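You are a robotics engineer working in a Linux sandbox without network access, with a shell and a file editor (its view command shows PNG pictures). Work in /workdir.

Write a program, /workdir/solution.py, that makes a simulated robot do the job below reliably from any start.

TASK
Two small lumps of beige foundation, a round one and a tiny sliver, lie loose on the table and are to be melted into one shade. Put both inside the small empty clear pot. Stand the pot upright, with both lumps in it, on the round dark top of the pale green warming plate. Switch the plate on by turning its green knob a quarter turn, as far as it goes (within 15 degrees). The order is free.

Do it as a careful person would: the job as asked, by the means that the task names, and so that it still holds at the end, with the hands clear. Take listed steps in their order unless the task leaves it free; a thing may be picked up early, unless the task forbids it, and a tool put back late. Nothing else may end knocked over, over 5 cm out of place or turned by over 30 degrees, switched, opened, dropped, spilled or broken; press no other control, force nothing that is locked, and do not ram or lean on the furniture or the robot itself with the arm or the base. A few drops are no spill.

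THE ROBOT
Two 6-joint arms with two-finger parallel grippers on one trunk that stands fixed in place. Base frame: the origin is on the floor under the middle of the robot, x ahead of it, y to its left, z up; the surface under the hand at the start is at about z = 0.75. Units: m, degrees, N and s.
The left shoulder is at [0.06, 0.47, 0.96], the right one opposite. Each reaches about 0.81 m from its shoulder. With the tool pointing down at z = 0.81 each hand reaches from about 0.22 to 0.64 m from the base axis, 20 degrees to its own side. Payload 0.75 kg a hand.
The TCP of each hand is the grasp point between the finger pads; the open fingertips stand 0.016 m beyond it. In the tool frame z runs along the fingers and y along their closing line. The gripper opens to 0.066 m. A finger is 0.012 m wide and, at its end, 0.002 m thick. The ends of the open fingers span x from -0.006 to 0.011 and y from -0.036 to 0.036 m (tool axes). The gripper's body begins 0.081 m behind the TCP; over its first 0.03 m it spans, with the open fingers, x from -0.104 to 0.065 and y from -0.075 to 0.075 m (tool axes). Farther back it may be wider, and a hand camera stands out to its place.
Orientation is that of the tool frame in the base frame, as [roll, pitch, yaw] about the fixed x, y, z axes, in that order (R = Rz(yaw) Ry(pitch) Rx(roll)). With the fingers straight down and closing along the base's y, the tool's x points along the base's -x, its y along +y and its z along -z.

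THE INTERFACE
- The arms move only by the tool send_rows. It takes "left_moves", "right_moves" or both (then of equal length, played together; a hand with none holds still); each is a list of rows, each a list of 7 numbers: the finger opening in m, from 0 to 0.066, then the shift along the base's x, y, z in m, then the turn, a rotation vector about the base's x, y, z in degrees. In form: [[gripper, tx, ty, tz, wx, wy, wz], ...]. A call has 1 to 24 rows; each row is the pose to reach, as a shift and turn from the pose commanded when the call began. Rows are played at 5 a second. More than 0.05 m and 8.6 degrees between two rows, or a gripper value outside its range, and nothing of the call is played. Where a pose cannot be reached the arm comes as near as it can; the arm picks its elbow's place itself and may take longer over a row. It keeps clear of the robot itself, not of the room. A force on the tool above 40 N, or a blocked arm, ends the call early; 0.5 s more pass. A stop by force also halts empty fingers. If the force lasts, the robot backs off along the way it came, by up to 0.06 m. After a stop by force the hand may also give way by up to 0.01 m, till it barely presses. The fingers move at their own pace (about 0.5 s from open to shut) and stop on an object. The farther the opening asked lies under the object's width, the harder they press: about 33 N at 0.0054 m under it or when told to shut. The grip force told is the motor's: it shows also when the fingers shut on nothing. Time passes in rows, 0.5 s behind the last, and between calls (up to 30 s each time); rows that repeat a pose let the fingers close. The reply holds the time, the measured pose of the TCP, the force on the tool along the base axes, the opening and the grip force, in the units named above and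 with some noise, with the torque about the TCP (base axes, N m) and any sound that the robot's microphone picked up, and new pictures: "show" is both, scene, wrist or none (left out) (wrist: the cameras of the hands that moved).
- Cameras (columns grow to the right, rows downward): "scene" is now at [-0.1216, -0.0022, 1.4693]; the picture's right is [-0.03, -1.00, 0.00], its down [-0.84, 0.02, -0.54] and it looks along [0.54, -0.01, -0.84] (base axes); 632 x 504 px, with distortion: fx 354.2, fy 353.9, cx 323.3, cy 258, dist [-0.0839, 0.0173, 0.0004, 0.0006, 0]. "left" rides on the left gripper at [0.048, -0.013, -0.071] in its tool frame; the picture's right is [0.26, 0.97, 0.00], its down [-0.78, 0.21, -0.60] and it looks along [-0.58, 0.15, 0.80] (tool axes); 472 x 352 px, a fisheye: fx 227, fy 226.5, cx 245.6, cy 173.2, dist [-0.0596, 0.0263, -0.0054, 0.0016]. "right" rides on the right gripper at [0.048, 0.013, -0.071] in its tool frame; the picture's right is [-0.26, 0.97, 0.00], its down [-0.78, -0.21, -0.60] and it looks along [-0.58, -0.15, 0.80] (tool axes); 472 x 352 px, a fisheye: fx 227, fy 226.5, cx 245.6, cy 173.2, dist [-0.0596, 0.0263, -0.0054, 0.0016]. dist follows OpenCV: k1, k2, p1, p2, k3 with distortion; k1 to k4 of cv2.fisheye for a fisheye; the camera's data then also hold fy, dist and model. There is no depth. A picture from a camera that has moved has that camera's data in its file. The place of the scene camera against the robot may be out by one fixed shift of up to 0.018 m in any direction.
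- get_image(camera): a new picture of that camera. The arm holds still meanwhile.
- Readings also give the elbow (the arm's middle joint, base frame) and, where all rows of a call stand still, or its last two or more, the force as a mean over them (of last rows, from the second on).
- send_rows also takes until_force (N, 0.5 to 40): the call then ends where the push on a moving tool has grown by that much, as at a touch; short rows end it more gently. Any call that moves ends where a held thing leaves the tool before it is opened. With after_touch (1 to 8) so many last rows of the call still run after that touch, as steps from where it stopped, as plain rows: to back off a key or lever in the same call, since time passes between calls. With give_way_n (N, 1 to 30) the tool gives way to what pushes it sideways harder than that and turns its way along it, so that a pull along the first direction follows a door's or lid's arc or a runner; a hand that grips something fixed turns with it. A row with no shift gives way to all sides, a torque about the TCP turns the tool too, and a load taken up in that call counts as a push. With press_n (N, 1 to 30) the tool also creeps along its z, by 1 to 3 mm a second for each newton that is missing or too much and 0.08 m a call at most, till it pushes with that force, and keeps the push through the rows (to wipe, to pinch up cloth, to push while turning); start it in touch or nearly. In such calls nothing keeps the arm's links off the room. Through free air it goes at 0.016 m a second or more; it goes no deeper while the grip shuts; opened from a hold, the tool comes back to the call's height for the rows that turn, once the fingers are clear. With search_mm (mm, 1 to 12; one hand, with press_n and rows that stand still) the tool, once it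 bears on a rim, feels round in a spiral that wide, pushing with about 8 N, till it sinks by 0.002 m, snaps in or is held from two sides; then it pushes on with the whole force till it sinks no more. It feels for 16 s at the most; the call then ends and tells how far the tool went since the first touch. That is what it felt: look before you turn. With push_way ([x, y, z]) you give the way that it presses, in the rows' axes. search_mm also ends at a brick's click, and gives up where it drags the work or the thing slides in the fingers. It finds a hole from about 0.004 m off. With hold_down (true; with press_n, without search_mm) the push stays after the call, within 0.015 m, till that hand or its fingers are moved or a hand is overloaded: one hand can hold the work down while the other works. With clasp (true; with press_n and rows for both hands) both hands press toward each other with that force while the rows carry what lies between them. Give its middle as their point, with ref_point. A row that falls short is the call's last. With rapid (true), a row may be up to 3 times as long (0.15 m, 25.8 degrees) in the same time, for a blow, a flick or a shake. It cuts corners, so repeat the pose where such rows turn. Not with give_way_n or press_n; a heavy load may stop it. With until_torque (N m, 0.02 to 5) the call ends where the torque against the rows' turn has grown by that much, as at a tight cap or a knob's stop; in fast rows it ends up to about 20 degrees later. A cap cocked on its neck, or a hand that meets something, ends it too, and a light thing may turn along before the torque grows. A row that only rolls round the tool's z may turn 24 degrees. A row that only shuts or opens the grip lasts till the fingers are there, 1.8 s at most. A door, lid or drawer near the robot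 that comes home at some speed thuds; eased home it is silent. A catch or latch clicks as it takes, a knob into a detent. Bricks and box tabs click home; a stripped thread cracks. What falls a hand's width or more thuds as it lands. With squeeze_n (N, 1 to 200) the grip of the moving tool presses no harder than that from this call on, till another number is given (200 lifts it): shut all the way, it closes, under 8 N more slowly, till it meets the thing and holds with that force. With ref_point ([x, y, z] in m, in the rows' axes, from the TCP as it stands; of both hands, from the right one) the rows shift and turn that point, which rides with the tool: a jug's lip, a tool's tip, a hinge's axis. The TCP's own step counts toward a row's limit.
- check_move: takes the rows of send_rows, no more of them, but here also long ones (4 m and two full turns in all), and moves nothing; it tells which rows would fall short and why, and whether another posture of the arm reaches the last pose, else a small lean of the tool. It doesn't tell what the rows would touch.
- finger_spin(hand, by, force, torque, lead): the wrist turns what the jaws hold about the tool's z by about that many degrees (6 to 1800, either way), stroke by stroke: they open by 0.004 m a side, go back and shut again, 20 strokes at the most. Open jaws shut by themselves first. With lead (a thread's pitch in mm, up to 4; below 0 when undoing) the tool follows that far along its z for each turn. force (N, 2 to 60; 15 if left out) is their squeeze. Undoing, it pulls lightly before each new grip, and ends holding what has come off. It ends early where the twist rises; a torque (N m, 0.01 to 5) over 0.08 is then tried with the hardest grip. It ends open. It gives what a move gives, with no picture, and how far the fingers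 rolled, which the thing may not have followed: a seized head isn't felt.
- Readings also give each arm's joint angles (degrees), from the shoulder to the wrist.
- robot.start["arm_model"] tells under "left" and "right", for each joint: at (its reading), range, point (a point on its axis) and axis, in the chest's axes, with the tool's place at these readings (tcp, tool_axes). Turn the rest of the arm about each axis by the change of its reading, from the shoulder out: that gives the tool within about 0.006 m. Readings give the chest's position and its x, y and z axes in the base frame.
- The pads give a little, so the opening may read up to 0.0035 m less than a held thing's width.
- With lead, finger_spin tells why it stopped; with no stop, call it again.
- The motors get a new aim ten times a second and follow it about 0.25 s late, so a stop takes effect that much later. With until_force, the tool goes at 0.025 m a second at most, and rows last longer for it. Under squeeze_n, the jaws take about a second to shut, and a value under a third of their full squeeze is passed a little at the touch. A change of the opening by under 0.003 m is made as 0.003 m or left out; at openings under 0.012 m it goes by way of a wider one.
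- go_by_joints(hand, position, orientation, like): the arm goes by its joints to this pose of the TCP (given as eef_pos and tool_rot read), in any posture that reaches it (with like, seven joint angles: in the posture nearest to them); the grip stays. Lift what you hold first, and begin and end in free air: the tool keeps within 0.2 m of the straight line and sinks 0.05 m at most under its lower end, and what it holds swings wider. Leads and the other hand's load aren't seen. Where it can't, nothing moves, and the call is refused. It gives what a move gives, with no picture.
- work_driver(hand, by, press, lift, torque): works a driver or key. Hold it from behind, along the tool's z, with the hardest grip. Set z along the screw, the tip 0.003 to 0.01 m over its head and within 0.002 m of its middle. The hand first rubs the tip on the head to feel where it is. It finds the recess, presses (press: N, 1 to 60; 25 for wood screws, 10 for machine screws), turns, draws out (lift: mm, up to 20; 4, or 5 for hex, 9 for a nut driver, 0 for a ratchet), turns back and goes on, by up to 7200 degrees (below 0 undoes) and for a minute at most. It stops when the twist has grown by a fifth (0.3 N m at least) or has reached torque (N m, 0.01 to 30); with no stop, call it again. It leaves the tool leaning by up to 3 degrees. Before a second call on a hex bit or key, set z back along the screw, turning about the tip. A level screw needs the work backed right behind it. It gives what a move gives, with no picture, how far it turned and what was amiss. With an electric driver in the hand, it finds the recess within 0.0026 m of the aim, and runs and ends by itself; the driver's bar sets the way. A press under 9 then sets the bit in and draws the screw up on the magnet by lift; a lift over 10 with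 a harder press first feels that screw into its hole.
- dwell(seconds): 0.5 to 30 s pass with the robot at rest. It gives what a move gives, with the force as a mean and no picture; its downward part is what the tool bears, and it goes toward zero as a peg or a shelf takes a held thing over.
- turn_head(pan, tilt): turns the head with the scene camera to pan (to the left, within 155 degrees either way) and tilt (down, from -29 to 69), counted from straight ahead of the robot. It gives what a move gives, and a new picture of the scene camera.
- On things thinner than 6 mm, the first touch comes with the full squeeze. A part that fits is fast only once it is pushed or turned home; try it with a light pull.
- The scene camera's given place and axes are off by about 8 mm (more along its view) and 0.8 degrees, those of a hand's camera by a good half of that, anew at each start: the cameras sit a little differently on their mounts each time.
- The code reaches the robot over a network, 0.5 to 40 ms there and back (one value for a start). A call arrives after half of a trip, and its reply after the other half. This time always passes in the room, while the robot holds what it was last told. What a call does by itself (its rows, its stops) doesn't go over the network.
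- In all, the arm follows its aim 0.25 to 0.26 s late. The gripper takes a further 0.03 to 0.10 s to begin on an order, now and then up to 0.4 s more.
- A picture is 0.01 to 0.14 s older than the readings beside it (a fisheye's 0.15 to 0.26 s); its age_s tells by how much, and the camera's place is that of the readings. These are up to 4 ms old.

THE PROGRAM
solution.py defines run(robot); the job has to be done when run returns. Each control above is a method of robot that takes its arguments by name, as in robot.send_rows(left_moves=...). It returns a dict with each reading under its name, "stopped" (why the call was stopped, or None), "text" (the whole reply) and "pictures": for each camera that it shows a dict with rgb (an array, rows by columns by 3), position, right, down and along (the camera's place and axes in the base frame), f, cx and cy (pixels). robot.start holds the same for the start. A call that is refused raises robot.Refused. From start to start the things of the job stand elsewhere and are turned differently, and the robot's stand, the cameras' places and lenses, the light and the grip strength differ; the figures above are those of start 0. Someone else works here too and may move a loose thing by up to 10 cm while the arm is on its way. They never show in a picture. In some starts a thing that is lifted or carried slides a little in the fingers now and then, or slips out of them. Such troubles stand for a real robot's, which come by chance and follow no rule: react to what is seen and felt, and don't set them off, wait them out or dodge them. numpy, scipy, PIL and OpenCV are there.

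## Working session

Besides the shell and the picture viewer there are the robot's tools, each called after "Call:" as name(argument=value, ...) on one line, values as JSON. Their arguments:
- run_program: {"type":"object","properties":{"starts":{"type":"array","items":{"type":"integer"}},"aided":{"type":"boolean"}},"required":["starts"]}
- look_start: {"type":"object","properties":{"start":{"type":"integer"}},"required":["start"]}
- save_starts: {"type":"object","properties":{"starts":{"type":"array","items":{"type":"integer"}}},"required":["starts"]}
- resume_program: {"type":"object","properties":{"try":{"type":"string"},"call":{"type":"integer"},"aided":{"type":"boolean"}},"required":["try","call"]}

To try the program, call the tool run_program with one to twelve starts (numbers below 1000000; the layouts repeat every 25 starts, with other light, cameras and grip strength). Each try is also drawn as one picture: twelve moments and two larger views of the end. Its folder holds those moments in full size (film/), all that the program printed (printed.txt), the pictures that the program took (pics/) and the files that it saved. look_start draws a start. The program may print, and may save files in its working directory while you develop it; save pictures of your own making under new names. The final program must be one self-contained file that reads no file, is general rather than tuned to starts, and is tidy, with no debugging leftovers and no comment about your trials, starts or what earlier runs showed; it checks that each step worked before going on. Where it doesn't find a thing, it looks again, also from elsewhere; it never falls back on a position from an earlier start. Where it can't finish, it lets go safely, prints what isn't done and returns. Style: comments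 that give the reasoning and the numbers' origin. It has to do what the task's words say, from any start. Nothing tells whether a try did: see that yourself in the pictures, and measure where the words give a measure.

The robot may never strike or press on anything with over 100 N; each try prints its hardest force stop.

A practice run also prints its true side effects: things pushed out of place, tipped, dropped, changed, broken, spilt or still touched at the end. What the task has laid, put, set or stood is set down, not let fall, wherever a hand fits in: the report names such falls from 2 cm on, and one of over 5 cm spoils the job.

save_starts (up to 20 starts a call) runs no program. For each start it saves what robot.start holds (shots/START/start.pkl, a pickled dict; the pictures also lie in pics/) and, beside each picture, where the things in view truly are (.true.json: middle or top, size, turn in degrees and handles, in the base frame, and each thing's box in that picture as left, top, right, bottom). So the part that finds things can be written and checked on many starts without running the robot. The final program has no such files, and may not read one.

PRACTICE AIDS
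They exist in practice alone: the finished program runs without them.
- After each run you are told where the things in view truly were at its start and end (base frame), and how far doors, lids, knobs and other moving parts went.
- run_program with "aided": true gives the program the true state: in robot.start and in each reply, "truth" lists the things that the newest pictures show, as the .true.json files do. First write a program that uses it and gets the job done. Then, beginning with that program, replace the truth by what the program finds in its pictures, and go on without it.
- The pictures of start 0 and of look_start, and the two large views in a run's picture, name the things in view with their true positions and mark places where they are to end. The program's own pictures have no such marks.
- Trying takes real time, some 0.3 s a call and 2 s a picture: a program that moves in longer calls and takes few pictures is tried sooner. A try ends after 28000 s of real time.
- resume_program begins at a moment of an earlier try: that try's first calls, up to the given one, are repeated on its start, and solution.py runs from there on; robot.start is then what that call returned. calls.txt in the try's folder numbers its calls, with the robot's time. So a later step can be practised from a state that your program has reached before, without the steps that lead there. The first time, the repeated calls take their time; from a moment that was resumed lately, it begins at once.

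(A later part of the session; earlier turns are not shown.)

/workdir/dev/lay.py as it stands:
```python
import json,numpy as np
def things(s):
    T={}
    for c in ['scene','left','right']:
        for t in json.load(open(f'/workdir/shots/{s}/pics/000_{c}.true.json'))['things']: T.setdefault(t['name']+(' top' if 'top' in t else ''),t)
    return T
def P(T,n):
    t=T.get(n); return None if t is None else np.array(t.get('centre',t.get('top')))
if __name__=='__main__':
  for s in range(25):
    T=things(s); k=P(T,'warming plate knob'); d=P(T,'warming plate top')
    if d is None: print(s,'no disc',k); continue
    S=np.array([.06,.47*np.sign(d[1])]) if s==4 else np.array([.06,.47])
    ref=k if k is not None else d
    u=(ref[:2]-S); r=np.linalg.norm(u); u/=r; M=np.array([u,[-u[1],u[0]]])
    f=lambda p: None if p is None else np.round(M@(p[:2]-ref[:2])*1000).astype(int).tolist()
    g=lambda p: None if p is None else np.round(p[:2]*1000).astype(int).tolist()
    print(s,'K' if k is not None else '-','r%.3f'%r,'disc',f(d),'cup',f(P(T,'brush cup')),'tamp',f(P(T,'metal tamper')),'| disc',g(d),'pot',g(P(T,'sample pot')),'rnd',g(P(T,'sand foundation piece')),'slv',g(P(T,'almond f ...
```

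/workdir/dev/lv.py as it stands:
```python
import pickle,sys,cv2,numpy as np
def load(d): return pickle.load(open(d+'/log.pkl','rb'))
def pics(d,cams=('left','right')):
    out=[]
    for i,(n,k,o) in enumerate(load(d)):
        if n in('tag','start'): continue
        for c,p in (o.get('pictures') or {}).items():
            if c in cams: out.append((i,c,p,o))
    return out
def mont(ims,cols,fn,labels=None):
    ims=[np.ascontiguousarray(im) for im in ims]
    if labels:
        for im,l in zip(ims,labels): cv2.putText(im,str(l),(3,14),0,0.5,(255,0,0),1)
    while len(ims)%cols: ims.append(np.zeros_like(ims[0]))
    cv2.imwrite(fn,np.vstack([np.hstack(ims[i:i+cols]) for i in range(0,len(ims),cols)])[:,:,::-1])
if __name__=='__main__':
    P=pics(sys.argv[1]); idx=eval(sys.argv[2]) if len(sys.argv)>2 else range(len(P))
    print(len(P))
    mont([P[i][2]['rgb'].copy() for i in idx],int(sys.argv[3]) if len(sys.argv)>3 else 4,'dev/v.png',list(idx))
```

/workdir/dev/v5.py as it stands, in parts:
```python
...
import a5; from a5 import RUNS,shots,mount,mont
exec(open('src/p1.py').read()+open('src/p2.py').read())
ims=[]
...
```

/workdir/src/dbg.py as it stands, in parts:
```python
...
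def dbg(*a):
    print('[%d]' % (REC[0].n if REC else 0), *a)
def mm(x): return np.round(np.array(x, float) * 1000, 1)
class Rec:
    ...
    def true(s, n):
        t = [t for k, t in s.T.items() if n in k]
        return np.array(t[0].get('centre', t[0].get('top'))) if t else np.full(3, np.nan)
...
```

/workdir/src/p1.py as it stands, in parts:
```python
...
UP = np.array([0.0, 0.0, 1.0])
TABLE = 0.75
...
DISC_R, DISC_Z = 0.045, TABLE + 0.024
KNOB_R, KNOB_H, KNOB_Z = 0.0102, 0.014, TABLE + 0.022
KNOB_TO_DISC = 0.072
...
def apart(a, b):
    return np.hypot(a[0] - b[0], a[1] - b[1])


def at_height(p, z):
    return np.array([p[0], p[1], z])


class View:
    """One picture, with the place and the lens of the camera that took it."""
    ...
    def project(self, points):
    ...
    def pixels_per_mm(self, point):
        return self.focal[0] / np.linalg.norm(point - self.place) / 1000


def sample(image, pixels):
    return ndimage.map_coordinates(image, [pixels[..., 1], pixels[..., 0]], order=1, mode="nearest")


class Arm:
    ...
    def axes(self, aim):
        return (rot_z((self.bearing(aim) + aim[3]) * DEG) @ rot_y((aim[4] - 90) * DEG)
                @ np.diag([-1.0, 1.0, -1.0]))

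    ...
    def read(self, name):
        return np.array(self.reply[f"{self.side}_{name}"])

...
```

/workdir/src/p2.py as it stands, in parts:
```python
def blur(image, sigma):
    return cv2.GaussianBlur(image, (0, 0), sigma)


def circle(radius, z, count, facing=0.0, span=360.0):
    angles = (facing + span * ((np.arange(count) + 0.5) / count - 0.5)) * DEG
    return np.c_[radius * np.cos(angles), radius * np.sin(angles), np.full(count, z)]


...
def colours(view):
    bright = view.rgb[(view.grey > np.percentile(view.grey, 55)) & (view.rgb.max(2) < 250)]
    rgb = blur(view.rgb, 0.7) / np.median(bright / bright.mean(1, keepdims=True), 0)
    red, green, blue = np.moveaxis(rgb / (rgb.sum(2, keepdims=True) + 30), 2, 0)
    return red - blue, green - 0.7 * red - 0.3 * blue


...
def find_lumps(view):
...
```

Call:
run_program(starts=[0,11], aided=true)

```text
start 0: the program ran to its end; ended at 122 s after 89 calls; force stops 0; side effects: none; picture: runs/009_start0/film.png
truly, at the start (base frame, m): almond foundation piece middle [0.269, 0.1, 0.753]; sample pot middle [0.365, 0.198, 0.758], turned -40.0 degrees; sand foundation piece middle [0.289, 0.02, 0.756]; warming plate top [0.769, 0.229, 0.774], turned -108.0 degrees; warming plate knob middle [0.698, 0.218, 0.779], turned to 0.0 degrees (shut 0.0, open 90.0); green cosmetic spatula middle [0.489, -0.067, 0.756], turned 6.0 degrees; foundation brush middle [0.435, 0.203, 0.757], turned 88.0 degrees; small lip brush middle [0.465, 0.191, 0.754], turned 93.0 degrees; metal tamper middle [0.525, 0.12, 0.775], turned -90.0 degrees; brush cup middle [0.75, 0.38, 0.795], turned -90.0 degrees
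truly, at the end (base frame, m): sample pot middle [0.365, 0.198, 0.758], turned -40.0 degrees; sand foundation piece middle [0.289, 0.02, 0.756]; warming plate top [0.765, 0.216, 0.774], turned -108.0 degrees; warming plate knob middle [0.694, 0.204, 0.779], turned to 90.0 degrees (shut 0.0, open 90.0); warming plate middle [0.752, 0.22, 0.762], turned -108.0 degrees; metal tamper middle [0.525, 0.12, 0.775], turned -90.0 degrees; small lip brush middle [0.465, 0.191, 0.754], turned 93.0 degrees; brush cup middle [0.75, 0.38, 0.795], turned -90.0 degrees; foundation brush middle [0.435, 0.203, 0.757], turned 88.0 degrees; warming plate cord middle [0.842, 0.263, 0.757]; warming plate plug middle [0.887, 0.29, 0.818], turned -90.0 degrees; top organiser drawer middle [0.849, 0.05, 0.841], slid to 0.0 (shut 0.0, open 0.09); middle organiser drawer middle [0.849, 0.05, 0.802], slid to 0.0 (shut 0.0, open 0.09); small drawer organiser middle [0.852, 0.05, 0.81], turned -90.0 degrees; bottom organiser drawer middle [0.849, 0.05, 0.763], slid to 0.0 (shut 0.0, open 0.09); sand cream pan middle [0.662, -0.073, 0.756], turned -90.0 degrees
truly, parts that move: warming plate knob turns from 0 (shut) to 90 (open) degrees: 0 at the start, 0 to 90 on the way, 90 at the end; chestnut foundation slides from 0 (shut) to 15 (open) mm: -0 at the start, -0 to -0 on the way, -0 at the end; amber foundation slides from 0 (shut) to 15 (open) mm: -0 at the start, -0 to -0 on the way, -0 at the end; palette lid turns from 0 (shut) to 175 (open) degrees: -0 at the start, -0 to -0 on the way, -0 at the end; sand foundation slides from 0 (shut) to 15 (open) mm: -0 at the start, -0 to -0 on the way, -0 at the end; sand stick twist base turns from 0 (shut) to 900 (open) degrees: -0 at the start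, -0 to -0 on the way, -0 at the end; top organiser drawer slides from 0 (shut) to 90 (open) mm: 0 at the start, 0 to 0 on the way, 0 at the end; middle organiser drawer slides from 0 (shut) to 90 (open) mm: 0 at the start, 0 to 0 on the way, 0 at the end
796 disc [-3.2 -5.9 -3. ] 0.5210925580386946 aim [15.   59.46]
[36] knob [-1.4 -9.3  0.9] 0.5159404485232115
[40] shut now 0.3 moved [0. 0. 0.] yaw -108.0 gap 21.4 F [-12.9   7.5  -0.1] M [-0.31 -0.27 -0.21] err [-0.8  0.4 -1.4] dip 51 e 33
[42] turn 15 now 13.5 moved [0. 0. 0.] yaw -108.0 gap 21.4 F [-14.2   6.6   0. ] M [-0.12 -0.35 -0.02] err [-0.4  1.3 -1.2] dip 57 e 32
[44] turn 0 now 28.8 moved [ 0. -2.  0.] yaw -107.0 gap 21.3 F [22.1 -8.9  1.5] M [-0.05  0.47  0.01] err [ 0.7  0.7 -1.5] dip 58 e 32
[46] open now 28.8 moved [ 0. -2.  0.] yaw -107.0 gap 40.3 F [15.5 -6.4  0.6] M [ 0.21  0.25 -0.03] err [ 1.2  0.1 -0.4] dip 58 e 32
[49] knob [-0.8 -9.2 -2. ] 0.5107517540906181
[53] shut now 28.8 moved [ 0. -3.  0.] yaw -107.0 gap 21.4 F [2.1 0.1 0.6] M [-0.36 -0.15 -0.11] err [ 0.5  0.2 -0.5] dip 51 e 32
[55] turn 15 now 45.1 moved [ 0. -3.  0.] yaw -107.0 gap 21.4 F [-13.2   7.7   0.5] M [-0.04 -0.38 -0.14] err [ 0.8  1.  -0.4] dip 57 e 32
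[57] turn 0 now 60.7 moved [ 0. -4.  0.] yaw -107.0 gap 21.4 F [19.6 -7.7  0.9] M [0.34 0.28 0.03] err [ 1.2  1.4 -0.6] dip 58 e 32
[59] open now 61.0 moved [ 0. -4.  0.] yaw -107.0 gap 40.3 F [16.7 -7.1  0.5] M [ 0.26  0.32 -0.01] err [2.2 1.1 1.1] dip 58 e 31
[61] knob [-1.4 -9.4 -0.8] 0.5107663649344996
[65] shut now 61.3 moved [ 0. -4.  0.] yaw -107.0 gap 21.3 F [-25.4  14.4   2.1] M [-0.05 -0.31 -0.21] err [-0.4  0.5  0.3] dip 51 e 32
[67] turn 15 now 79.8 moved [ 1. -6.  0.] yaw -106.0 gap 21.1 F [17.5 -9.   2.2] M [0.24 0.18 0.04] err [1.6 0.2 0.5] dip 56 e 32
[69] turn 0 now 90.0 moved [ 1. -5.  0.] yaw -109.0 gap 21.1 F [-10.6   5.    0.6] M [-0.25 -0.29  0.08] err [1.7 2.1 0.5] dip 58 e 32
[71] open now 90.0 moved [ 0. -5.  0.] yaw -109.0 gap 40.2 F [13.5 -6.5 -1. ] M [ 0.25  0.33 -0.04] err [1.9 2.1 1.2] dip 58 e 32
[74] knob [-2.3 -8.7  0.2] 0.5308786750599935
[78] shut now 90.0 moved [ 0. -5.  0.] yaw -108.0 gap 21.1 F [11.  -7.3  2.9] M [0.01 0.3  0.24] err [ 0.8 -0.2  2.6] dip 51 e 32
[80] turn 15 now 90.0 moved [ 0. -5.  0.] yaw -109.0 gap 21.3 F [ 1.8 -0.5  3.4] M [0.03 0.23 0.15] err [1.7 0.9 2.4] dip 56 e 32
[82] turn 0 now 90.0 moved [ 1. -5.  0.] yaw -110.0 gap 21.1 F [21.  -7.3  4.2] M [0.06 0.43 0.13] err [2.6 2.3 1.9] dip 58 e 32
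[84] pull now 90.0 moved [ -3. -12.   0.] yaw -108.0 gap 21.1 F [-12.7   9.6   3.5] M [-0.08 -0.22  0.15] err [4.4 9.2 1.8] dip 58 e 32
[86] open now 90.0 moved [ -4. -14.   0.] yaw -108.0 gap 40.3 F [17.7 -7.2  0.7] M [0.05 0.36 0.03] err [4.3 8.1 1.6] dip 58 e 32

start 11: the program ran to its end; ended at 120 s after 89 calls; force stops 0; side effects: none; picture: runs/009_start11/film.png
truly, at the start (base frame, m): almond foundation piece middle [0.269, 0.1, 0.753]; sample pot middle [0.305, 0.172, 0.758], turned -99.0 degrees; sand foundation piece middle [0.289, 0.02, 0.756]; warming plate top [0.681, 0.209, 0.774], turned -122.0 degrees; warming plate knob middle [0.61, 0.216, 0.779], turned to 0.0 degrees (shut 0.0, open 90.0); green cosmetic spatula middle [0.489, -0.067, 0.756], turned 6.0 degrees; metal tamper middle [0.525, 0.12, 0.775], turned -90.0 degrees; foundation brush middle [0.435, 0.203, 0.757], turned 88.0 degrees; small lip brush middle [0.465, 0.191, 0.754], turned 93.0 degrees; palette lid middle [0.64, -0.1, 0.762], turned to -0.0 degrees (shut 0.0, open 175.0); black makeup palette middle [0.64, -0.1, 0.756], turned -89.0 degrees; white work board middle [0.57, -0.245, 0.751], turned -88.0 degrees
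truly, at the end (base frame, m): sample pot middle [0.305, 0.172, 0.758], turned -99.0 degrees; sand foundation piece middle [0.289, 0.02, 0.756]; warming plate top [0.68, 0.196, 0.774], turned -116.0 degrees; warming plate knob middle [0.608, 0.196, 0.779], turned to 90.0 degrees (shut 0.0, open 90.0); metal tamper middle [0.525, 0.12, 0.775], turned -90.0 degrees; small lip brush middle [0.465, 0.191, 0.754], turned 93.0 degrees; warming plate middle [0.668, 0.202, 0.762], turned -116.0 degrees; foundation brush middle [0.435, 0.203, 0.757], turned 88.0 degrees; brush cup middle [0.75, 0.38, 0.795], turned -90.0 degrees; warming plate cord middle [0.811, 0.234, 0.757]; green cosmetic spatula middle [0.489, -0.067, 0.756], turned 6.0 degrees; top organiser drawer middle [0.849, 0.05, 0.841], slid to 0.0 (shut 0.0, open 0.09); palette lid middle [0.64, -0.1, 0.762], turned to -0.0 degrees (shut 0.0, open 175.0); middle organiser drawer middle [0.849, 0.05, 0.802], slid to 0.0 (shut 0.0, open 0.09); black makeup palette middle [0.64, -0.1, 0.756], turned -89.0 degrees; small drawer organiser middle [0.852, 0.05, 0.81], turned -90.0 degrees
truly, parts that move: warming plate knob turns from 0 (shut) to 90 (open) degrees: 0 at the start, 0 to 90 on the way, 90 at the end; palette lid turns from 0 (shut) to 175 (open) degrees: -0 at the start, -0 to -0 on the way, -0 at the end; sand stick twist base turns from 0 (shut) to 900 (open) degrees: -0 at the start, -0 to -0 on the way, -0 at the end; sand foundation slides from 0 (shut) to 15 (open) mm: -0 at the start, -0 to -0 on the way, -0 at the end; top organiser drawer slides from 0 (shut) to 90 (open) mm: 0 at the start, 0 to 0 on the way, 0 at the end; middle organiser drawer slides from 0 (shut) to 90 (open) mm: 0 at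 the start, 0 to 0 on the way, 0 at the end; bottom organiser drawer slides from 0 (shut) to 90 (open) mm: 0 at the start, 0 to 0 on the way, 0 at the end
 ] 0.42316600204846494 aim [15.   84.84]
[36] knob [ 8.5 14.4 -5.8] 0.6891082040819566
[40] shut now -0.0 moved [-1.  1.  1.] yaw -123.0 gap 21.0 F [-19.9   9.    0. ] M [-0.07 -0.23  0.01] err [-2.4  1.1 -4.2] dip 81 e 33
[42] turn 15 now 12.2 moved [3. 0. 4.] yaw -124.0 gap 21.0 F [ 8.4 -4.   0.3] M [0.25 0.15 0.06] err [ 1.4  0.6 -0.6] dip 82 e 31
[44] turn 0 now 27.6 moved [ 3. -1.  4.] yaw -124.0 gap 21.0 F [-22.    9.6  -1.1] M [-0.22 -0.32  0.11] err [ 2.   0.4 -0.5] dip 82 e 31
[46] open now 27.6 moved [2. 0. 0.] yaw -124.0 gap 39.9 F [17.3 -6.9  0. ] M [ 0.04  0.36 -0.01] err [ 2.1  0.2 -2.7] dip 82 e 31
[49] knob [ 5.  13.8 -6.4] 0.6714613047374306
[53] shut now 27.6 moved [2. 0. 0.] yaw -123.0 gap 21.0 F [-1.4 -0.1  0.2] M [0.19 0.25 0.02] err [-1.6  0.2 -2.6] dip 81 e 32
[55] turn 15 now 41.7 moved [ 4. -2.  1.] yaw -123.0 gap 21.0 F [ 9.4 -4.2 -1.1] M [0.12 0.08 0.01] err [ 1.1 -0.3 -1.4] dip 82 e 31
[57] turn 0 now 56.4 moved [ 4. -2.  1.] yaw -123.0 gap 21.0 F [12.2 -4.1 -0.5] M [-0.05  0.19 -0.06] err [ 1.6  1.2 -0.9] dip 82 e 31
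[59] open now 56.4 moved [ 4. -2.  0.] yaw -123.0 gap 40.1 F [-11.5   5.1   0.5] M [-0.09 -0.03 -0.01] err [1.4 1.2 0.2] dip 82 e 31
[61] knob [  4.6  14.5 -10.6] 0.6706147605387458
[65] shut now 56.4 moved [ 4. -1.  0.] yaw -123.0 gap 21.0 F [-18.5   9.1   0. ] M [-0.24 -0.14 -0.03] err [-1.9  0.7 -3.6] dip 81 e 33
[67] turn 15 now 71.3 moved [ 6. -4.  1.] yaw -123.0 gap 21.0 F [-16.8   7.8  -1.5] M [-0.04 -0.32  0.  ] err [ 0.5 -0.1 -2.6] dip 82 e 32
[69] turn 0 now 88.5 moved [ 3. -7.  1.] yaw -121.0 gap 21.0 F [ 2.3 -1.7 -0.9] M [ 0.12  0.02 -0.03] err [-1.2 -1.1 -1.6] dip 82 e 32
[71] open now 89.3 moved [ 3. -7.  0.] yaw -121.0 gap 39.9 F [-18.9   8.9  -0.9] M [-0.18 -0.31  0.  ] err [-0.8 -1.  -0.4] dip 82 e 32
[74] knob [ 7.3 14.1 -4.3] 0.6819511679310987
[78] shut now 89.7 moved [ 3. -8.  0.] yaw -120.0 gap 21.2 F [ 5.9 -3.7  3.1] M [ 0.28  0.3  -0.02] err [ 0.6 -1.   1.4] dip 79 e 31
[80] turn 15 now 90.0 moved [ 4. -5.  0.] yaw -123.0 gap 21.0 F [20.3 -8.5  4. ] M [0.13 0.4  0.15] err [2.  3.1 1.3] dip 80 e 32
[82] turn 0 now 90.0 moved [ 5. -9.  0.] yaw -122.0 gap 21.0 F [19.7 -9.   5.4] M [ 0.07  0.4  -0.02] err [ 2.9 -0.3  1. ] dip 80 e 30
[84] pull now 90.0 moved [ -2. -20.   0.] yaw -116.0 gap 21.0 F [-23.5  11.9  -0.5] M [-0.24 -0.22  0.08] err [2.4 1.7 1.5] dip 80 e 32
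[86] open now 90.0 moved [ -2. -20.   0.] yaw -116.0 gap 40.1 F [ 5.1 -1.8  2.5] M [0.18 0.28 0.  ] err [2.4 0.1 2.1] dip 80 e 32
```

```bash
cd /workdir && sed -i "s/    print('\[%d\]' % (REC\[0\].n if REC else 0), \*a)/    print('[%d]' % (REC[0].n if REC else 0), *a, file=open('dbg.txt', 'a'))/" src/dbg.py && for s in 0 11; do head -n 13 runs/009_start$s/printed.txt | cut -c1-200; done; python3 dev/lv.py runs/009_start0 "[8,9,10,11,12,14,25,31]" 4
```

```text
[5] cam [-1.56 -0.17  2.17] [-0.04  0.23  0.07 -0.24]
[8] cal 0 90 (array([292.5,  24.9, 756. ]), array([14. , 15.1]))
[10] cal -70 90 (array([292.4,  23.3, 756. ]), array([15.5, 15.8]))
[12] cal -60 62 (array([288.7,  27.2, 756. ]), array([15.3, 16.5]))
[14] cal 0 62 (array([284.5,  25.3, 756. ]), array([14.6, 16.7]))
[16] cal 60 62 (array([293.6,  19.3, 756. ]), array([14.5, 17.6]))
[18] cal 70 90 (array([290.1,  21.9, 756. ]), array([14.6, 15.4]))
[20] cal 20 90 (array([290.3,  22. , 756. ]), array([14.4, 16.4]))
[20] offsets [-0.5   0.12 -1.46 -0.98 -0.2   0.31 -1.61 -7.79] [-0.27  0.23 -0.15 -0.1  -0.38 -0.23  0.52  0.36  0.05  0.16 -0.41  0.39 -0.39 -0.72]
[20] round err [-0.3 -5.8  0. ]
[27] touch 757.2
[32] knob [ 2.2 -8.3 -4.3] 0.6828637285626786 disc [-2.1 -6.7  1. ] 0.5606800974284584 aim [15.   64.12]
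[34] knob [-4.7 -7.6  0.3] 0.5208783070057796 disc [-3.2 -5.9 -3. ] 0.5210925580386946 aim [15.   59.46]
[5] cam [ 3.77  0.08 -7.33] [-0.14  0.77  0.23 -0.81]
[8] cal 0 90 (array([279.2,  25.6, 756. ]), array([14.7, 16.1]))
[10] cal -70 90 (array([285.6,  26. , 756. ]), array([15.9, 16.4]))
[12] cal -60 62 (array([287.3,  11.2, 756. ]), array([17.7, 18.8]))
[14] cal 0 62 (array([292. ,  31.8, 756. ]), array([15.6, 17.8]))
[16] cal 60 62 (array([284.4,  36.6, 756. ]), array([14.5, 17.5]))
[18] cal 70 90 (array([285.4,  26.1, 756. ]), array([15.3, 17.4]))
[20] cal 20 90 (array([287.2,  27.3, 756. ]), array([15.2, 18.1]))
[20] offsets [-0.3   0.49  3.81 -1.54 -1.17 -1.03 14.59  1.66] [ 0.13  0.54 -0.96 -0.4   0.05 -0.05 -0.06 -0.16  0.05 -0.09  0.09 -0.02 -0.4   0.66]
[20] round err [12.7  9.   0. ]
[26] touch 757.7
[31] knob [ 4.9 13.7 -8. ] 0.7163779228926141 disc [ 5.1 14.7 -8. ] 0.510909055455658 aim [15.   86.69]
[33] knob [  3.8  15.7 -10.9] 0.6992459494467816 disc [  5.2  17.1 -12. ] 0.42316600204846494 aim [15.   84.84]
32
```

View /workdir/dev/v.png

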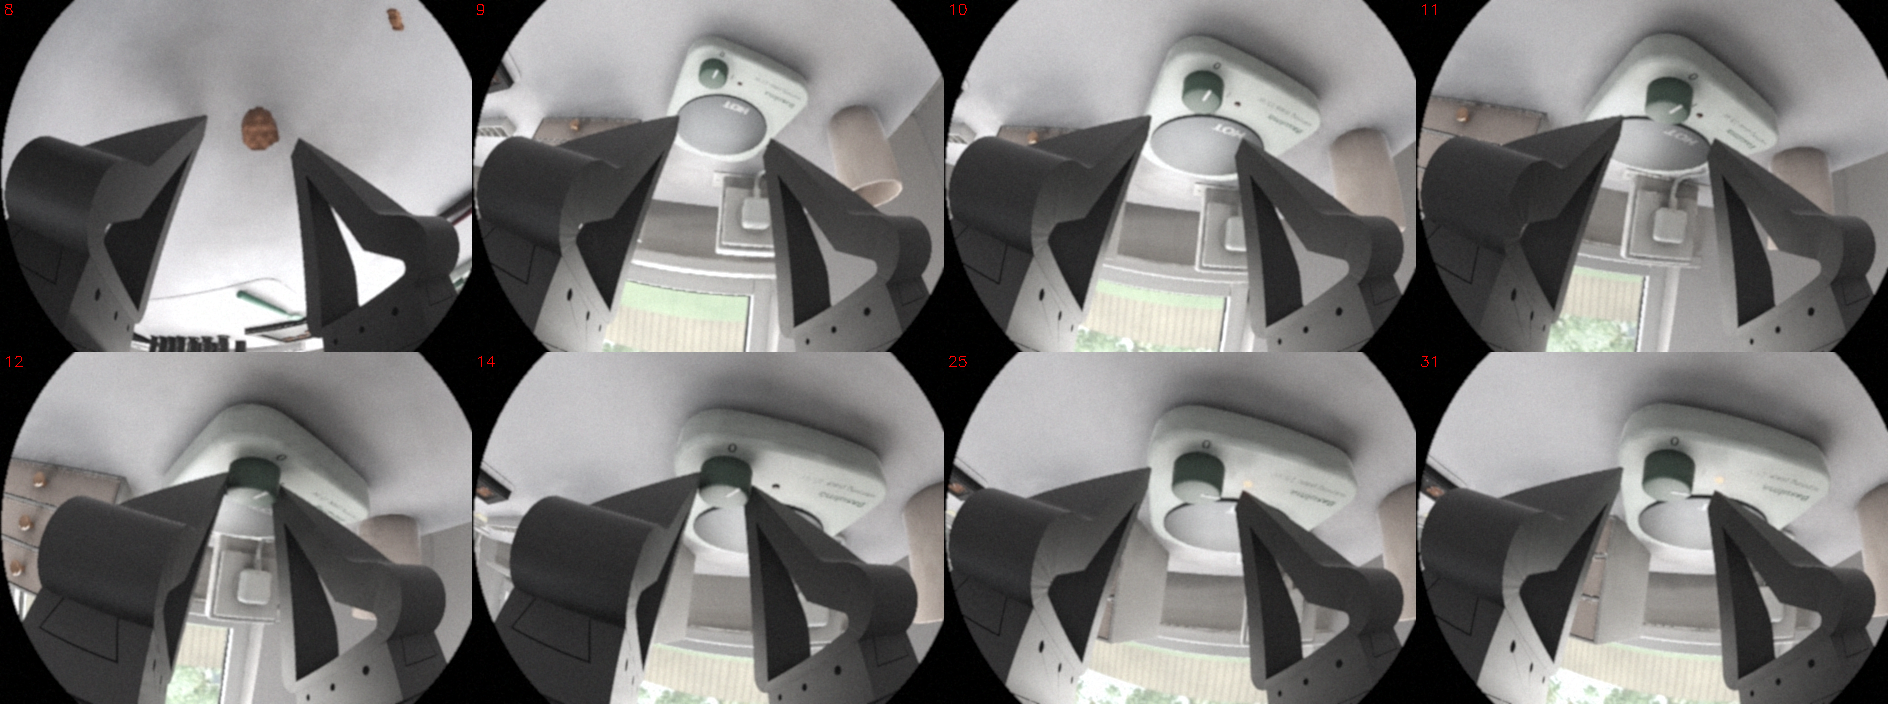

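```bash
cd /workdir && cat > dev/calls.py <<'E'
import sys,pickle,numpy as np
L=[e for e in pickle.load(open(sys.argv[1]+'/log.pkl','rb')) if e[0]!='tag']
for i in range(int(sys.argv[2]),int(sys.argv[3])+1):
    n,k,o=L[i]
    if n!='send_rows': print(i,n); continue
    h='left' if 'left_moves' in k else 'right'; r=np.array(k[h+'_moves'])
    print(i,len(r),np.round(r[-1,1:4]*1000,1).tolist(),np.round(np.array(o[h+'_eef_pos'])*1000,1).tolist(),o[h+'_contact_force'],np.array(o[h+'_joint angles'])[[0,1,3,4,5,6]].tolist(),o[h+'_finger_gap'],o[h+'_grasp_force'],o['stopped'] or '')
E
python3 dev/calls.py runs/009_start0 21 27; python3 dev/calls.py runs/009_start11 21 26; grep -n . runs/008_start9/calls.txt | head -0; python3 dev/calls.py runs/008_start9 19 34
```

```text
21 6 [0.7, -2.5, -23.1] [294.7, 14.9, 773.7] [5.3, -10.2, 0.1] [63.2, 46.0, 74.4, -1.3, 60.7, 19.5] 0.04 0.0 
22 4 [0.0, 0.0, 0.0] [293.1, 16.8, 772.0] [-2.8, 5.1, -1.7] [63.3, 46.0, 75.0, -1.6, 60.5, 19.9] 0.04 0.1 
23 1 [0.9, 0.5, -1.5] [293.5, 17.0, 772.1] [-0.9, 0.0, 0.4] [63.3, 46.0, 75.0, -1.6, 60.5, 19.8] 0.04 0.2 
24 1 [-0.8, 1.5, -9.5] [294.3, 15.7, 771.1] [-0.8, 0.2, 4.6] [63.2, 46.0, 75.0, -1.6, 59.9, 19.7] 0.04 0.1 
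25 1 [-2.7, 5.4, -4.2] [293.0, 18.6, 767.3] [2.2, -5.3, 2.8] [63.2, 46.4, 75.1, -1.5, 60.3, 19.6] 0.04 0.1 
26 1 [4.7, -12.4, 12.4] [294.2, 15.1, 769.0] [-6.7, 12.4, 0.1] [63.2, 46.4, 74.7, -1.3, 60.0, 19.6] 0.04 0.0 
27 1 [-1.7, 3.0, -2.1] [294.0, 14.1, 769.0] [0.4, -0.9, -0.7] [63.2, 46.4, 74.7, -1.2, 59.7, 19.5] 0.04 0.0 
21 6 [5.2, -0.1, -18.0] [293.8, 20.0, 778.3] [1.1, -2.8, -1.2] [61.2, 44.5, 76.5, 3.9, 60.0, 18.6] 0.0399 0.2 
22 4 [0.0, 0.0, 0.0] [291.7, 24.2, 775.7] [1.9, -1.2, -0.1] [61.2, 44.3, 77.4, 3.9, 59.8, 18.6] 0.0399 0.1 
23 1 [3.0, -2.0, 1.7] [293.1, 21.5, 779.2] [-5.5, 9.6, 0.6] [61.2, 44.3, 76.7, 3.8, 60.2, 18.7] 0.0399 0.2 
24 1 [-4.3, 7.3, -15.2] [292.0, 24.1, 773.7] [0.7, -4.0, 5.9] [61.2, 44.5, 77.5, 3.9, 59.4, 18.6] 0.0399 0.0 
25 1 [3.1, -5.0, 4.4] [293.5, 21.2, 774.6] [-9.7, 15.9, 2.9] [61.2, 44.8, 76.7, 3.9, 59.7, 18.7] 0.0399 0.0 
26 1 [-1.5, -2.3, 4.9] [294.5, 19.8, 776.1] [0.9, -1.2, 1.3] [61.1, 44.9, 76.3, 3.9, 59.9, 18.7] 0.0399 0.0 
19 4 [0.0, 0.0, 0.0] [268.7, 99.5, 780.9] [-0.5, -0.1, 1.1] [60.6, 31.2, 102.0, 0.2, 46.8, 49.8] 0.034 0.0 
20 get_image
21 1 [-2.3, 4.6, -9.8] [269.6, 99.6, 778.3] [1.3, -2.7, 4.8] [60.6, 31.4, 102.2, -0.2, 46.1, 50.0] 0.034 0.1 
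22 1 [2.7, -5.8, 2.7] [269.3, 99.2, 776.7] [-8.5, 13.8, 3.2] [60.6, 31.7, 101.9, 0.0, 46.3, 50.0] 0.034 0.0 
23 1 [-2.0, 6.2, -6.7] [269.6, 99.7, 774.3] [2.5, -5.5, 4.5] [60.5, 32.0, 102.1, 0.0, 45.7, 49.9] 0.034 0.1 
24 1 [2.7, -7.1, 2.7] [270.4, 97.6, 774.0] [-7.5, 14.8, 2.6] [60.5, 32.2, 101.7, 0.2, 45.7, 49.8] 0.034 0.0 
25 1 [-3.5, 6.7, -6.7] [269.5, 99.4, 771.0] [3.0, -3.0, 5.0] [60.5, 32.5, 102.0, 0.2, 45.5, 49.9] 0.034 0.2 
26 1 [-1.0, -0.5, -2.0] [269.2, 99.7, 769.2] [2.7, -3.0, 4.5] [60.5, 32.7, 102.0, 0.2, 45.3, 49.9] 0.034 0.2 
27 1 [-0.0, -0.0, -2.0] [269.0, 99.6, 766.5] [2.6, -4.4, 5.4] [60.5, 33.0, 102.1, 0.2, 44.9, 49.9] 0.034 0.1 
28 1 [2.9, -2.9, 0.1] [270.2, 98.5, 764.8] [-2.2, 2.5, 4.0] [60.5, 33.3, 102.1, -0.1, 44.2, 50.1] 0.034 0.1 
29 1 [-3.5, 5.2, -4.1] [270.0, 99.0, 764.1] [4.9, -5.6, 8.7] [60.5, 33.4, 102.1, 0.0, 44.2, 49.9] 0.0336 0.1 
30 1 [3.3, -5.4, 0.1] [270.1, 98.8, 764.1] [-3.1, 6.5, 12.2] [60.5, 33.4, 102.1, 0.2, 44.1, 49.7] 0.0342 1.2 
31 1 [1.6, -2.3, 8.8] [270.1, 99.0, 764.2] [-4.9, 9.7, 1.2] [60.4, 33.4, 102.1, 0.2, 44.2, 49.6] 0.034 0.0 
32 get_image
33 8 [-1.4, 1.9, 52.1] [270.5, 97.7, 816.6] [5.3, -8.3, 1.0] [60.5, 27.1, 100.6, 0.1, 52.1, 49.7] 0.034 0.2 
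34 16 [161.2, -71.6, 25.7] [430.7, 27.0, 835.2] [4.9, -5.8, 1.2] [50.1, 47.8, 58.6, 0.0, 65.7, -0.1] 0.034 0.1 
```

```bash
cd /workdir && cat > dev/a8.py <<'E'
import sys,pickle,numpy as np,glob
np.set_printoptions(precision=2,suppress=True,linewidth=200)
for d in sorted(glob.glob(sys.argv[1])):
    M=[o for n,k,o in pickle.load(open(d+'/log.pkl','rb')) if n=='tag' and o[0]=='mv' and o[5]]
    t=d[-7:]
    for j in range(6):
        t+=' |'
        for w in (1,-1):
            e=np.degrees([m[4][j] for m in M if m[3][j]==w and (m[2][j]-m[1][j])*w>0.02])
            t+=' %5.2f~%.2f'%(np.median(e),1.5*np.median(np.abs(e-np.median(e)))) if len(e) else '     -     '
    print(t)
E
python3 dev/a8.py 'runs/008*'
```

```text
start12 | -0.08~0.04 -0.04~0.00 |  0.13~0.16  0.21~0.09 |  0.13~0.20 -0.35~0.18 |  0.10~0.15  0.50~0.00 |  0.10~0.09 -0.06~0.17 | -0.00~0.00  0.05~0.38
start15 | -0.06~0.02  0.03~0.00 |  0.02~0.19  0.15~0.05 |  0.21~0.15 -0.20~0.22 |     -          -      |  0.06~0.23 -0.01~0.10 |  0.00~0.00  0.10~0.00
start17 | -0.02~0.01  0.03~0.00 |  0.14~0.20  0.07~0.04 |  0.10~0.12 -0.29~0.12 |     -          -      |  0.07~0.13 -0.02~0.09 | -0.10~0.00  0.20~0.00
start22 | -0.11~0.06  0.09~0.00 | -0.06~0.40  0.16~0.08 |  0.11~0.45 -0.02~0.26 |     -      -0.10~0.00 | -0.07~0.27 -0.11~0.24 | -0.10~0.00  0.20~0.00
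start23 |  0.01~0.06 -0.07~0.00 |  0.23~0.22 -0.05~0.08 |  0.22~0.21 -0.36~0.20 |     -          -      |  0.00~0.23 -0.17~0.21 |  0.10~0.00 -0.10~0.00
_start3 |  0.15~0.08  0.03~0.08 |  0.21~0.30  0.03~0.13 |  0.26~0.09 -0.50~0.27 |     -          -      |  0.03~0.04  0.08~0.37 | -0.20~0.00  0.30~0.00
_start4 |  0.05~0.00  0.08~0.04 |  0.00~0.33  0.06~0.08 |  0.10~0.14 -0.11~0.47 |  0.30~0.00  0.90~0.00 |  0.03~0.30 -0.07~0.21 |  0.20~0.00 -0.15~0.52
_start9 |  0.04~0.01  0.10~0.00 |  0.11~0.33 -0.07~0.17 |  0.19~0.26  0.06~0.55 |     -      -0.20~0.00 |  0.15~0.26  0.06~0.21 |  0.20~0.15  0.30~0.00
```

```bash
cd /workdir && python3 - <<'E'
import pickle,glob,re
seen=set()
for f in glob.glob('runs/*/log.pkl'):
    for n,k,o in pickle.load(open(f,'rb')):
        if n=='check_move':
            key=re.sub(r'[-\d.]+','',o['text'])
            if key not in seen:
                seen.add(key); print(list(o.keys()),repr(o['text'])[:600])
L=pickle.load(open('runs/009_start0/log.pkl','rb'))
L=[e for e in L if e[0]!='tag']
print(L[69][2]['text']); print(L[67][2]['text'][-300:])
print(L[0][2]['arm_model']['left']['range'])
E
```

```text
['stopped', 'text', 'left hand would fall short', 'truth', 'pictures'] "left hand would fall short: row 2, 3 (row 2: the arm would meet the robot's body; short by 0.033 m and 0.0 degrees; no clear posture reaches the last pose from here; it does with the tool turned by [-9.0, 15.0, -25.0] degrees about the base axes)"
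['stopped', 'text', 'left hand would fall short', 'truth', 'pictures'] "left hand would fall short: row 3 (row 3: the arm would meet the robot's body; short by 0.035 m and 0.0 degrees; no clear posture reaches the last pose from here; it does with the tool turned by [-5.0, 7.0, -12.0] degrees about the base axes)"
['stopped', 'text', 'every row is in reach', 'truth', 'pictures'] 'every row is in reach'
taken
taken
[[-175.0, 175.0], [-104.0, 70.0], [0.0, 0.0], [2.0, 178.0], [-175.0, 175.0], [-105.0, 126.0], [-175.0, 175.0]]
```

```bash
cd /workdir && python3 - <<'E'
import sys; sys.path.insert(0,'dev')
from lv import *
ims=[pics('runs/008_start%d'%s,('scene',))[i][2]['rgb'].copy() for s,i in ((3,0),(4,0),(12,1),(22,0),(17,0),(23,1))]
mont(ims,3,'dev/v.png')
E
```

```text
(no output)
```

View /workdir/dev/v.png

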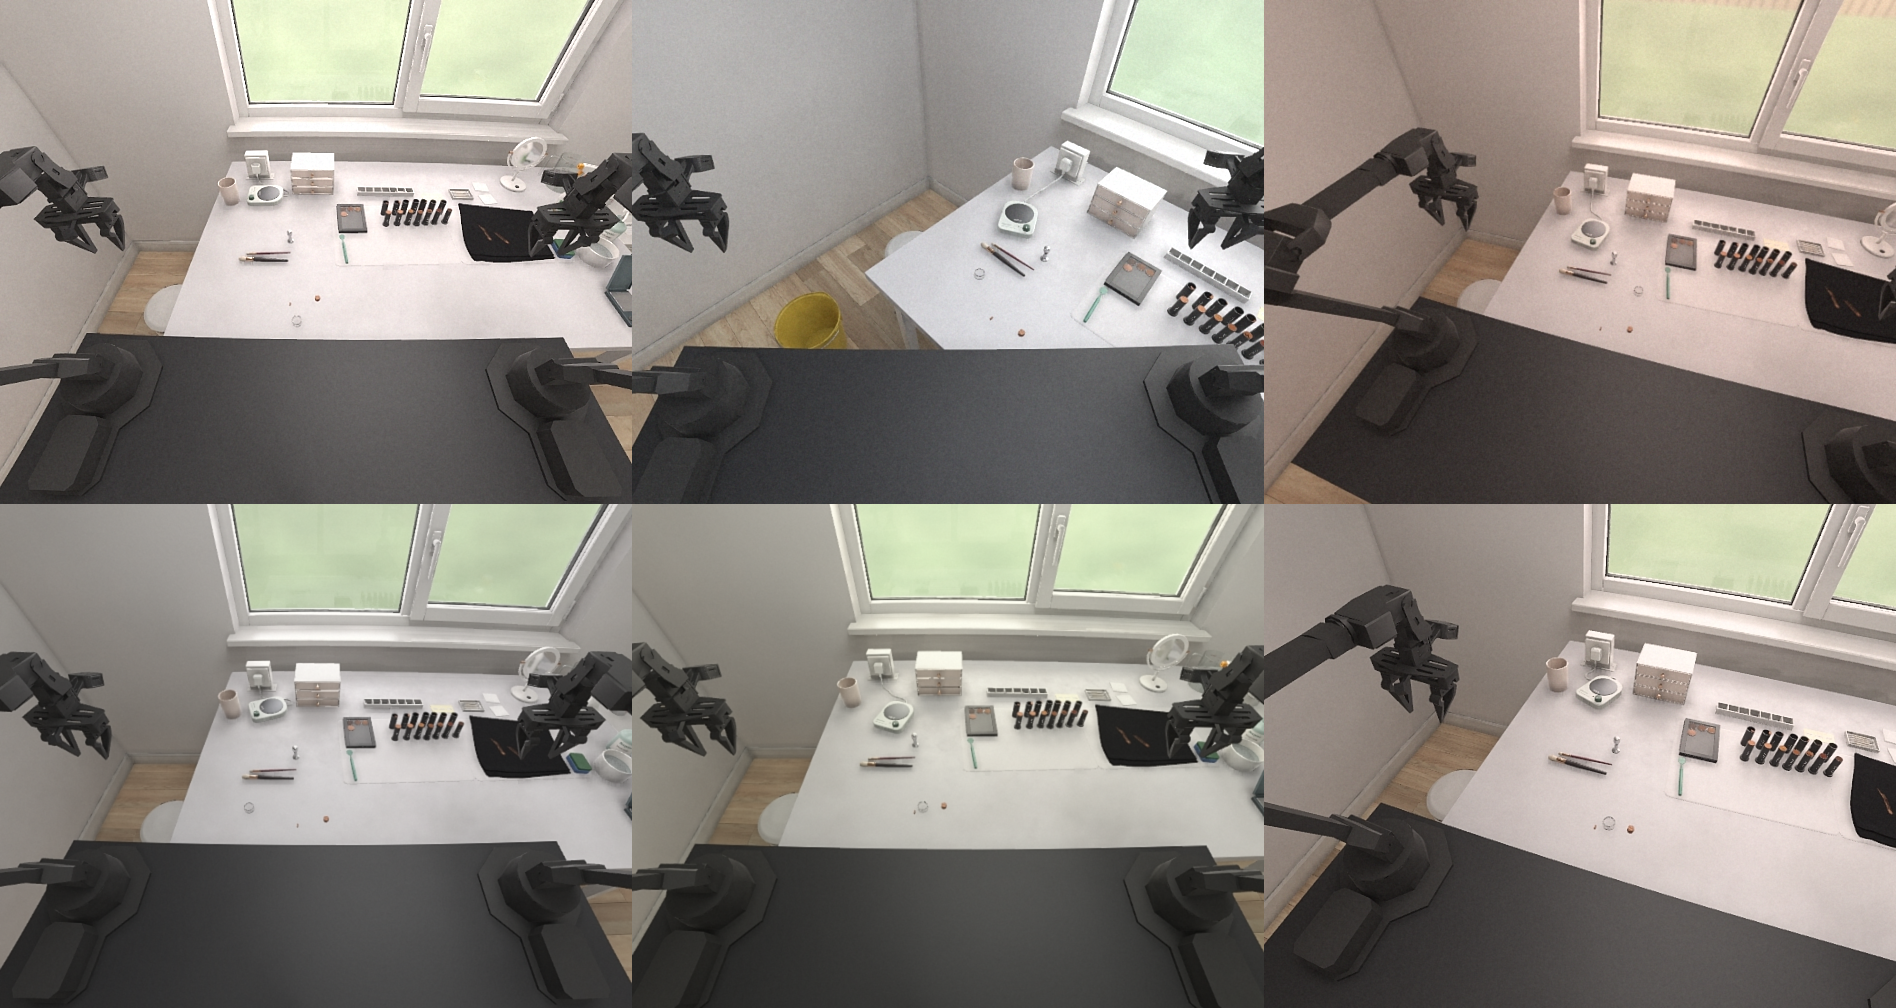

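```bash
cd /workdir && cat >> src/p2.py <<'E'


CELL = 0.002
GRID = np.mgrid[0.18:1.0:CELL, -0.65:0.65:CELL, 0:1].transpose(1, 2, 3, 0)[:, :, 0]


def from_above(view, image, z):
    """The picture laid on the level z, cell by cell of GRID; 0 where it does not reach."""
    points = GRID + z * UP
    offset = points - view.place
    ahead = offset @ view.axes[:, 2] > 0.5 * np.linalg.norm(offset, axis=-1)
    pixels = np.full(GRID.shape[:2] + (2,), -9, np.float32)
    pixels[ahead] = view.project(points[ahead])
    return cv2.remap(image.astype(np.float32), pixels, None, cv2.INTER_LINEAR)


def on_ring(plan, radius, percentile):
    n = int(radius / CELL) + 1
    ring = np.abs(np.hypot(*np.mgrid[-n:n + 1, -n:n + 1]) - radius / CELL) < 0.4
    return ndimage.percentile_filter(plan, percentile, footprint=ring)


def peaks(plan, count):
    tops = np.argwhere((plan == ndimage.maximum_filter(plan, 15)) & (plan > 0))
    return [(GRID[i, j], plan[i, j]) for i, j in sorted(tops, key=lambda t: -plan[t[0], t[1]])[:count]]


def thin_lines(view, width):
    """How much darker than its surroundings each pixel is, for marks under width pixels wide."""
    grey = blur(view.grey, 0.7)
    size = max(int(width) | 1, 5)
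    around = cv2.morphologyEx(grey, cv2.MORPH_CLOSE, cv2.getStructuringElement(cv2.MORPH_ELLIPSE, (size, size)))
    return np.sqrt(np.clip((around - grey) / (around + 20), 0, 0.2)) * (around > 70)


def pot_candidates(view):
    plan = from_above(view, cv2.dilate(thin_lines(view, 7 if view.fisheye else 5), np.ones((3, 3)) if view.fisheye else np.ones((1, 1))), TABLE + 0.014)
    return peaks(on_ring(ndimage.maximum_filter(plan, footprint=[[0, 1, 0], [1, 1, 1], [0, 1, 0]]), 0.0135, 20) - on_ring(plan, 0.032, 80), 4)


def plate_candidates(view):
    light = np.log(view.grey + 20)
    plan = from_above(view, light, DISC_Z)
    green = colours(view)[1]
    found = []
    for disc, contrast in peaks(on_ring(plan, DISC_R + 0.006, 30) - on_ring(plan, DISC_R - 0.005, 70), 8):
        places = disc + circle(KNOB_TO_DISC, KNOB_Z, 90)
        pixels = view.project(places + KNOB_H / 2 * UP)
        greens = sample(blur(green, 4 * view.pixels_per_mm(at_height(disc, DISC_Z))), pixels)
        found.append((at_height(disc, DISC_Z), places[np.argmax(greens)], contrast, greens.max()))
    return found
E
cat > dev/ds.py <<'E'
import sys,json,pickle,glob,os,numpy as np
sys.path.insert(0,'/workdir/dev')
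from lv import mont
np.set_printoptions(precision=2,suppress=True,linewidth=190)
def key(t): return t['name']+(' top' if 'top' in t else '')
def pos(t): return np.array(t.get('centre',t.get('top')))
def scenes(runs='runs/00[789]*',shots='shots/*'):
    out=[]
    for d in sorted(glob.glob(shots),key=lambda d:int(d.split('/')[1])):
        st=pickle.load(open(d+'/start.pkl','rb')); T={key(t):pos(t) for t in json.load(open(d+'/pics/000_scene.true.json'))['things']}
        out.append((d[6:],st['pictures']['scene'],T))
    for d in sorted(glob.glob(runs)):
        for n,k,o in pickle.load(open(d+'/log.pkl','rb')):
            if n=='turn_head': out.append((d[5:8]+':'+d[14:],o['pictures']['scene'],{key(t):pos(t) for t in o.get('truth') or []}))
    return out
E
cat > dev/e1.py <<'E'
from ds import *
exec(open('src/p1.py').read()+open('src/p2.py').read())
import time
for name,p,T in scenes():
    v=View(p); t0=time.time(); s=name+' pot'
    ok=lambda c,n: '*' if n in T and apart(c,T[n])<0.04 else ''
    s+='' if 'sample pot' in T else '(hid)'
    for c,q in pot_candidates(v)[:3]: s+=' %.2f%s'%(q,ok(c,'sample pot'))
    s+=' | plate'+('' if 'warming plate knob' in T else '(hid)')
    for d,k,c,g in sorted(plate_candidates(v),key=lambda x:-min(x[2],0.2)*x[3])[:2]: s+=' %.2f%s/%.3f%s'%(c,ok(d,'warming plate top'),g,ok(k,'warming plate knob'))
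    s+=' | '
    for l in find_lumps(v): s+=' %s%s(%.0f,%.0f)'%(l['kind'][0],ok(l['place'],'sand foundation piece')+ok(l['place'],'almond foundation piece').replace('*','+'),*l['size']*1000)
    print(s[:150])
print(time.time()-t0)
E
python3 dev/e1.py 2>&1 | grep -v Warn
```

```text
0 pot 0.20 0.20 0.18* | plate 0.24*/0.031* 0.21/0.007 |  r(15,23) r*(14,16)
1 pot 0.27 0.20 0.18 | plate 0.34/0.028 0.08/0.013 |  r(14,17)
Traceback (most recent call last):
  File "/workdir/dev/e1.py", line 12, in <module>
    for l in find_lumps(v): s+=' %s%s(%.0f,%.0f)'%(l['kind'][0],ok(l['place'],'sand foundation piece')+ok(l['place'],'almond foundation piece').replace('*','+'),*l['size']*1000)
             ~~~~~~~~~~^^^
  File "<string>", line 330, in find_lumps
IndexError: index -1 is out of bounds for axis 0 with size 0
```

```bash
cd /workdir && cat > dev/e2.py <<'E'
from ds import *
from lay import things,P
exec(open('src/p1.py').read()+open('src/p2.py').read())
ims=[];txt=[]
for name,p,T in scenes(shots='none/*')[::2]:
    v=View(p); s=int(name.split(':')[1]); r=P(things(s),'sand foundation piece'); a=r+[-.02,.08,-.003] if s!=4 else P(things(4),'almond foundation piece')
    w=colours(v)[0]; w=w-ndimage.median_filter(w,15); px=v.project(a).astype(int); sl=np.s_[px[1]-14:px[1]+14,px[0]-14:px[0]+14]
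    txt.append('%s %.3f/%.4f'%(name,w[sl].max(),1.5*np.median(np.abs(w[sl]))))
    px=v.project((a+r)/2).astype(int); ims.append(cv2.resize(p['rgb'][px[1]-25:px[1]+25,px[0]-35:px[0]+35],None,fx=4,fy=4,interpolation=cv2.INTER_NEAREST))
print(txt); mont(ims,5,'dev/v.png')
E
python3 dev/e2.py
```

```text
['007:0 0.042/0.0016', '008:12 0.036/0.0018', '008:15 0.040/0.0012', '008:17 0.026/0.0006', '008:22 0.030/0.0006', '008:23 0.064/0.0009', '008:3 0.032/0.0010', '008:4 0.049/0.0014', '008:9 0.034/0.0017', '009:0 0.044/0.0015']
```

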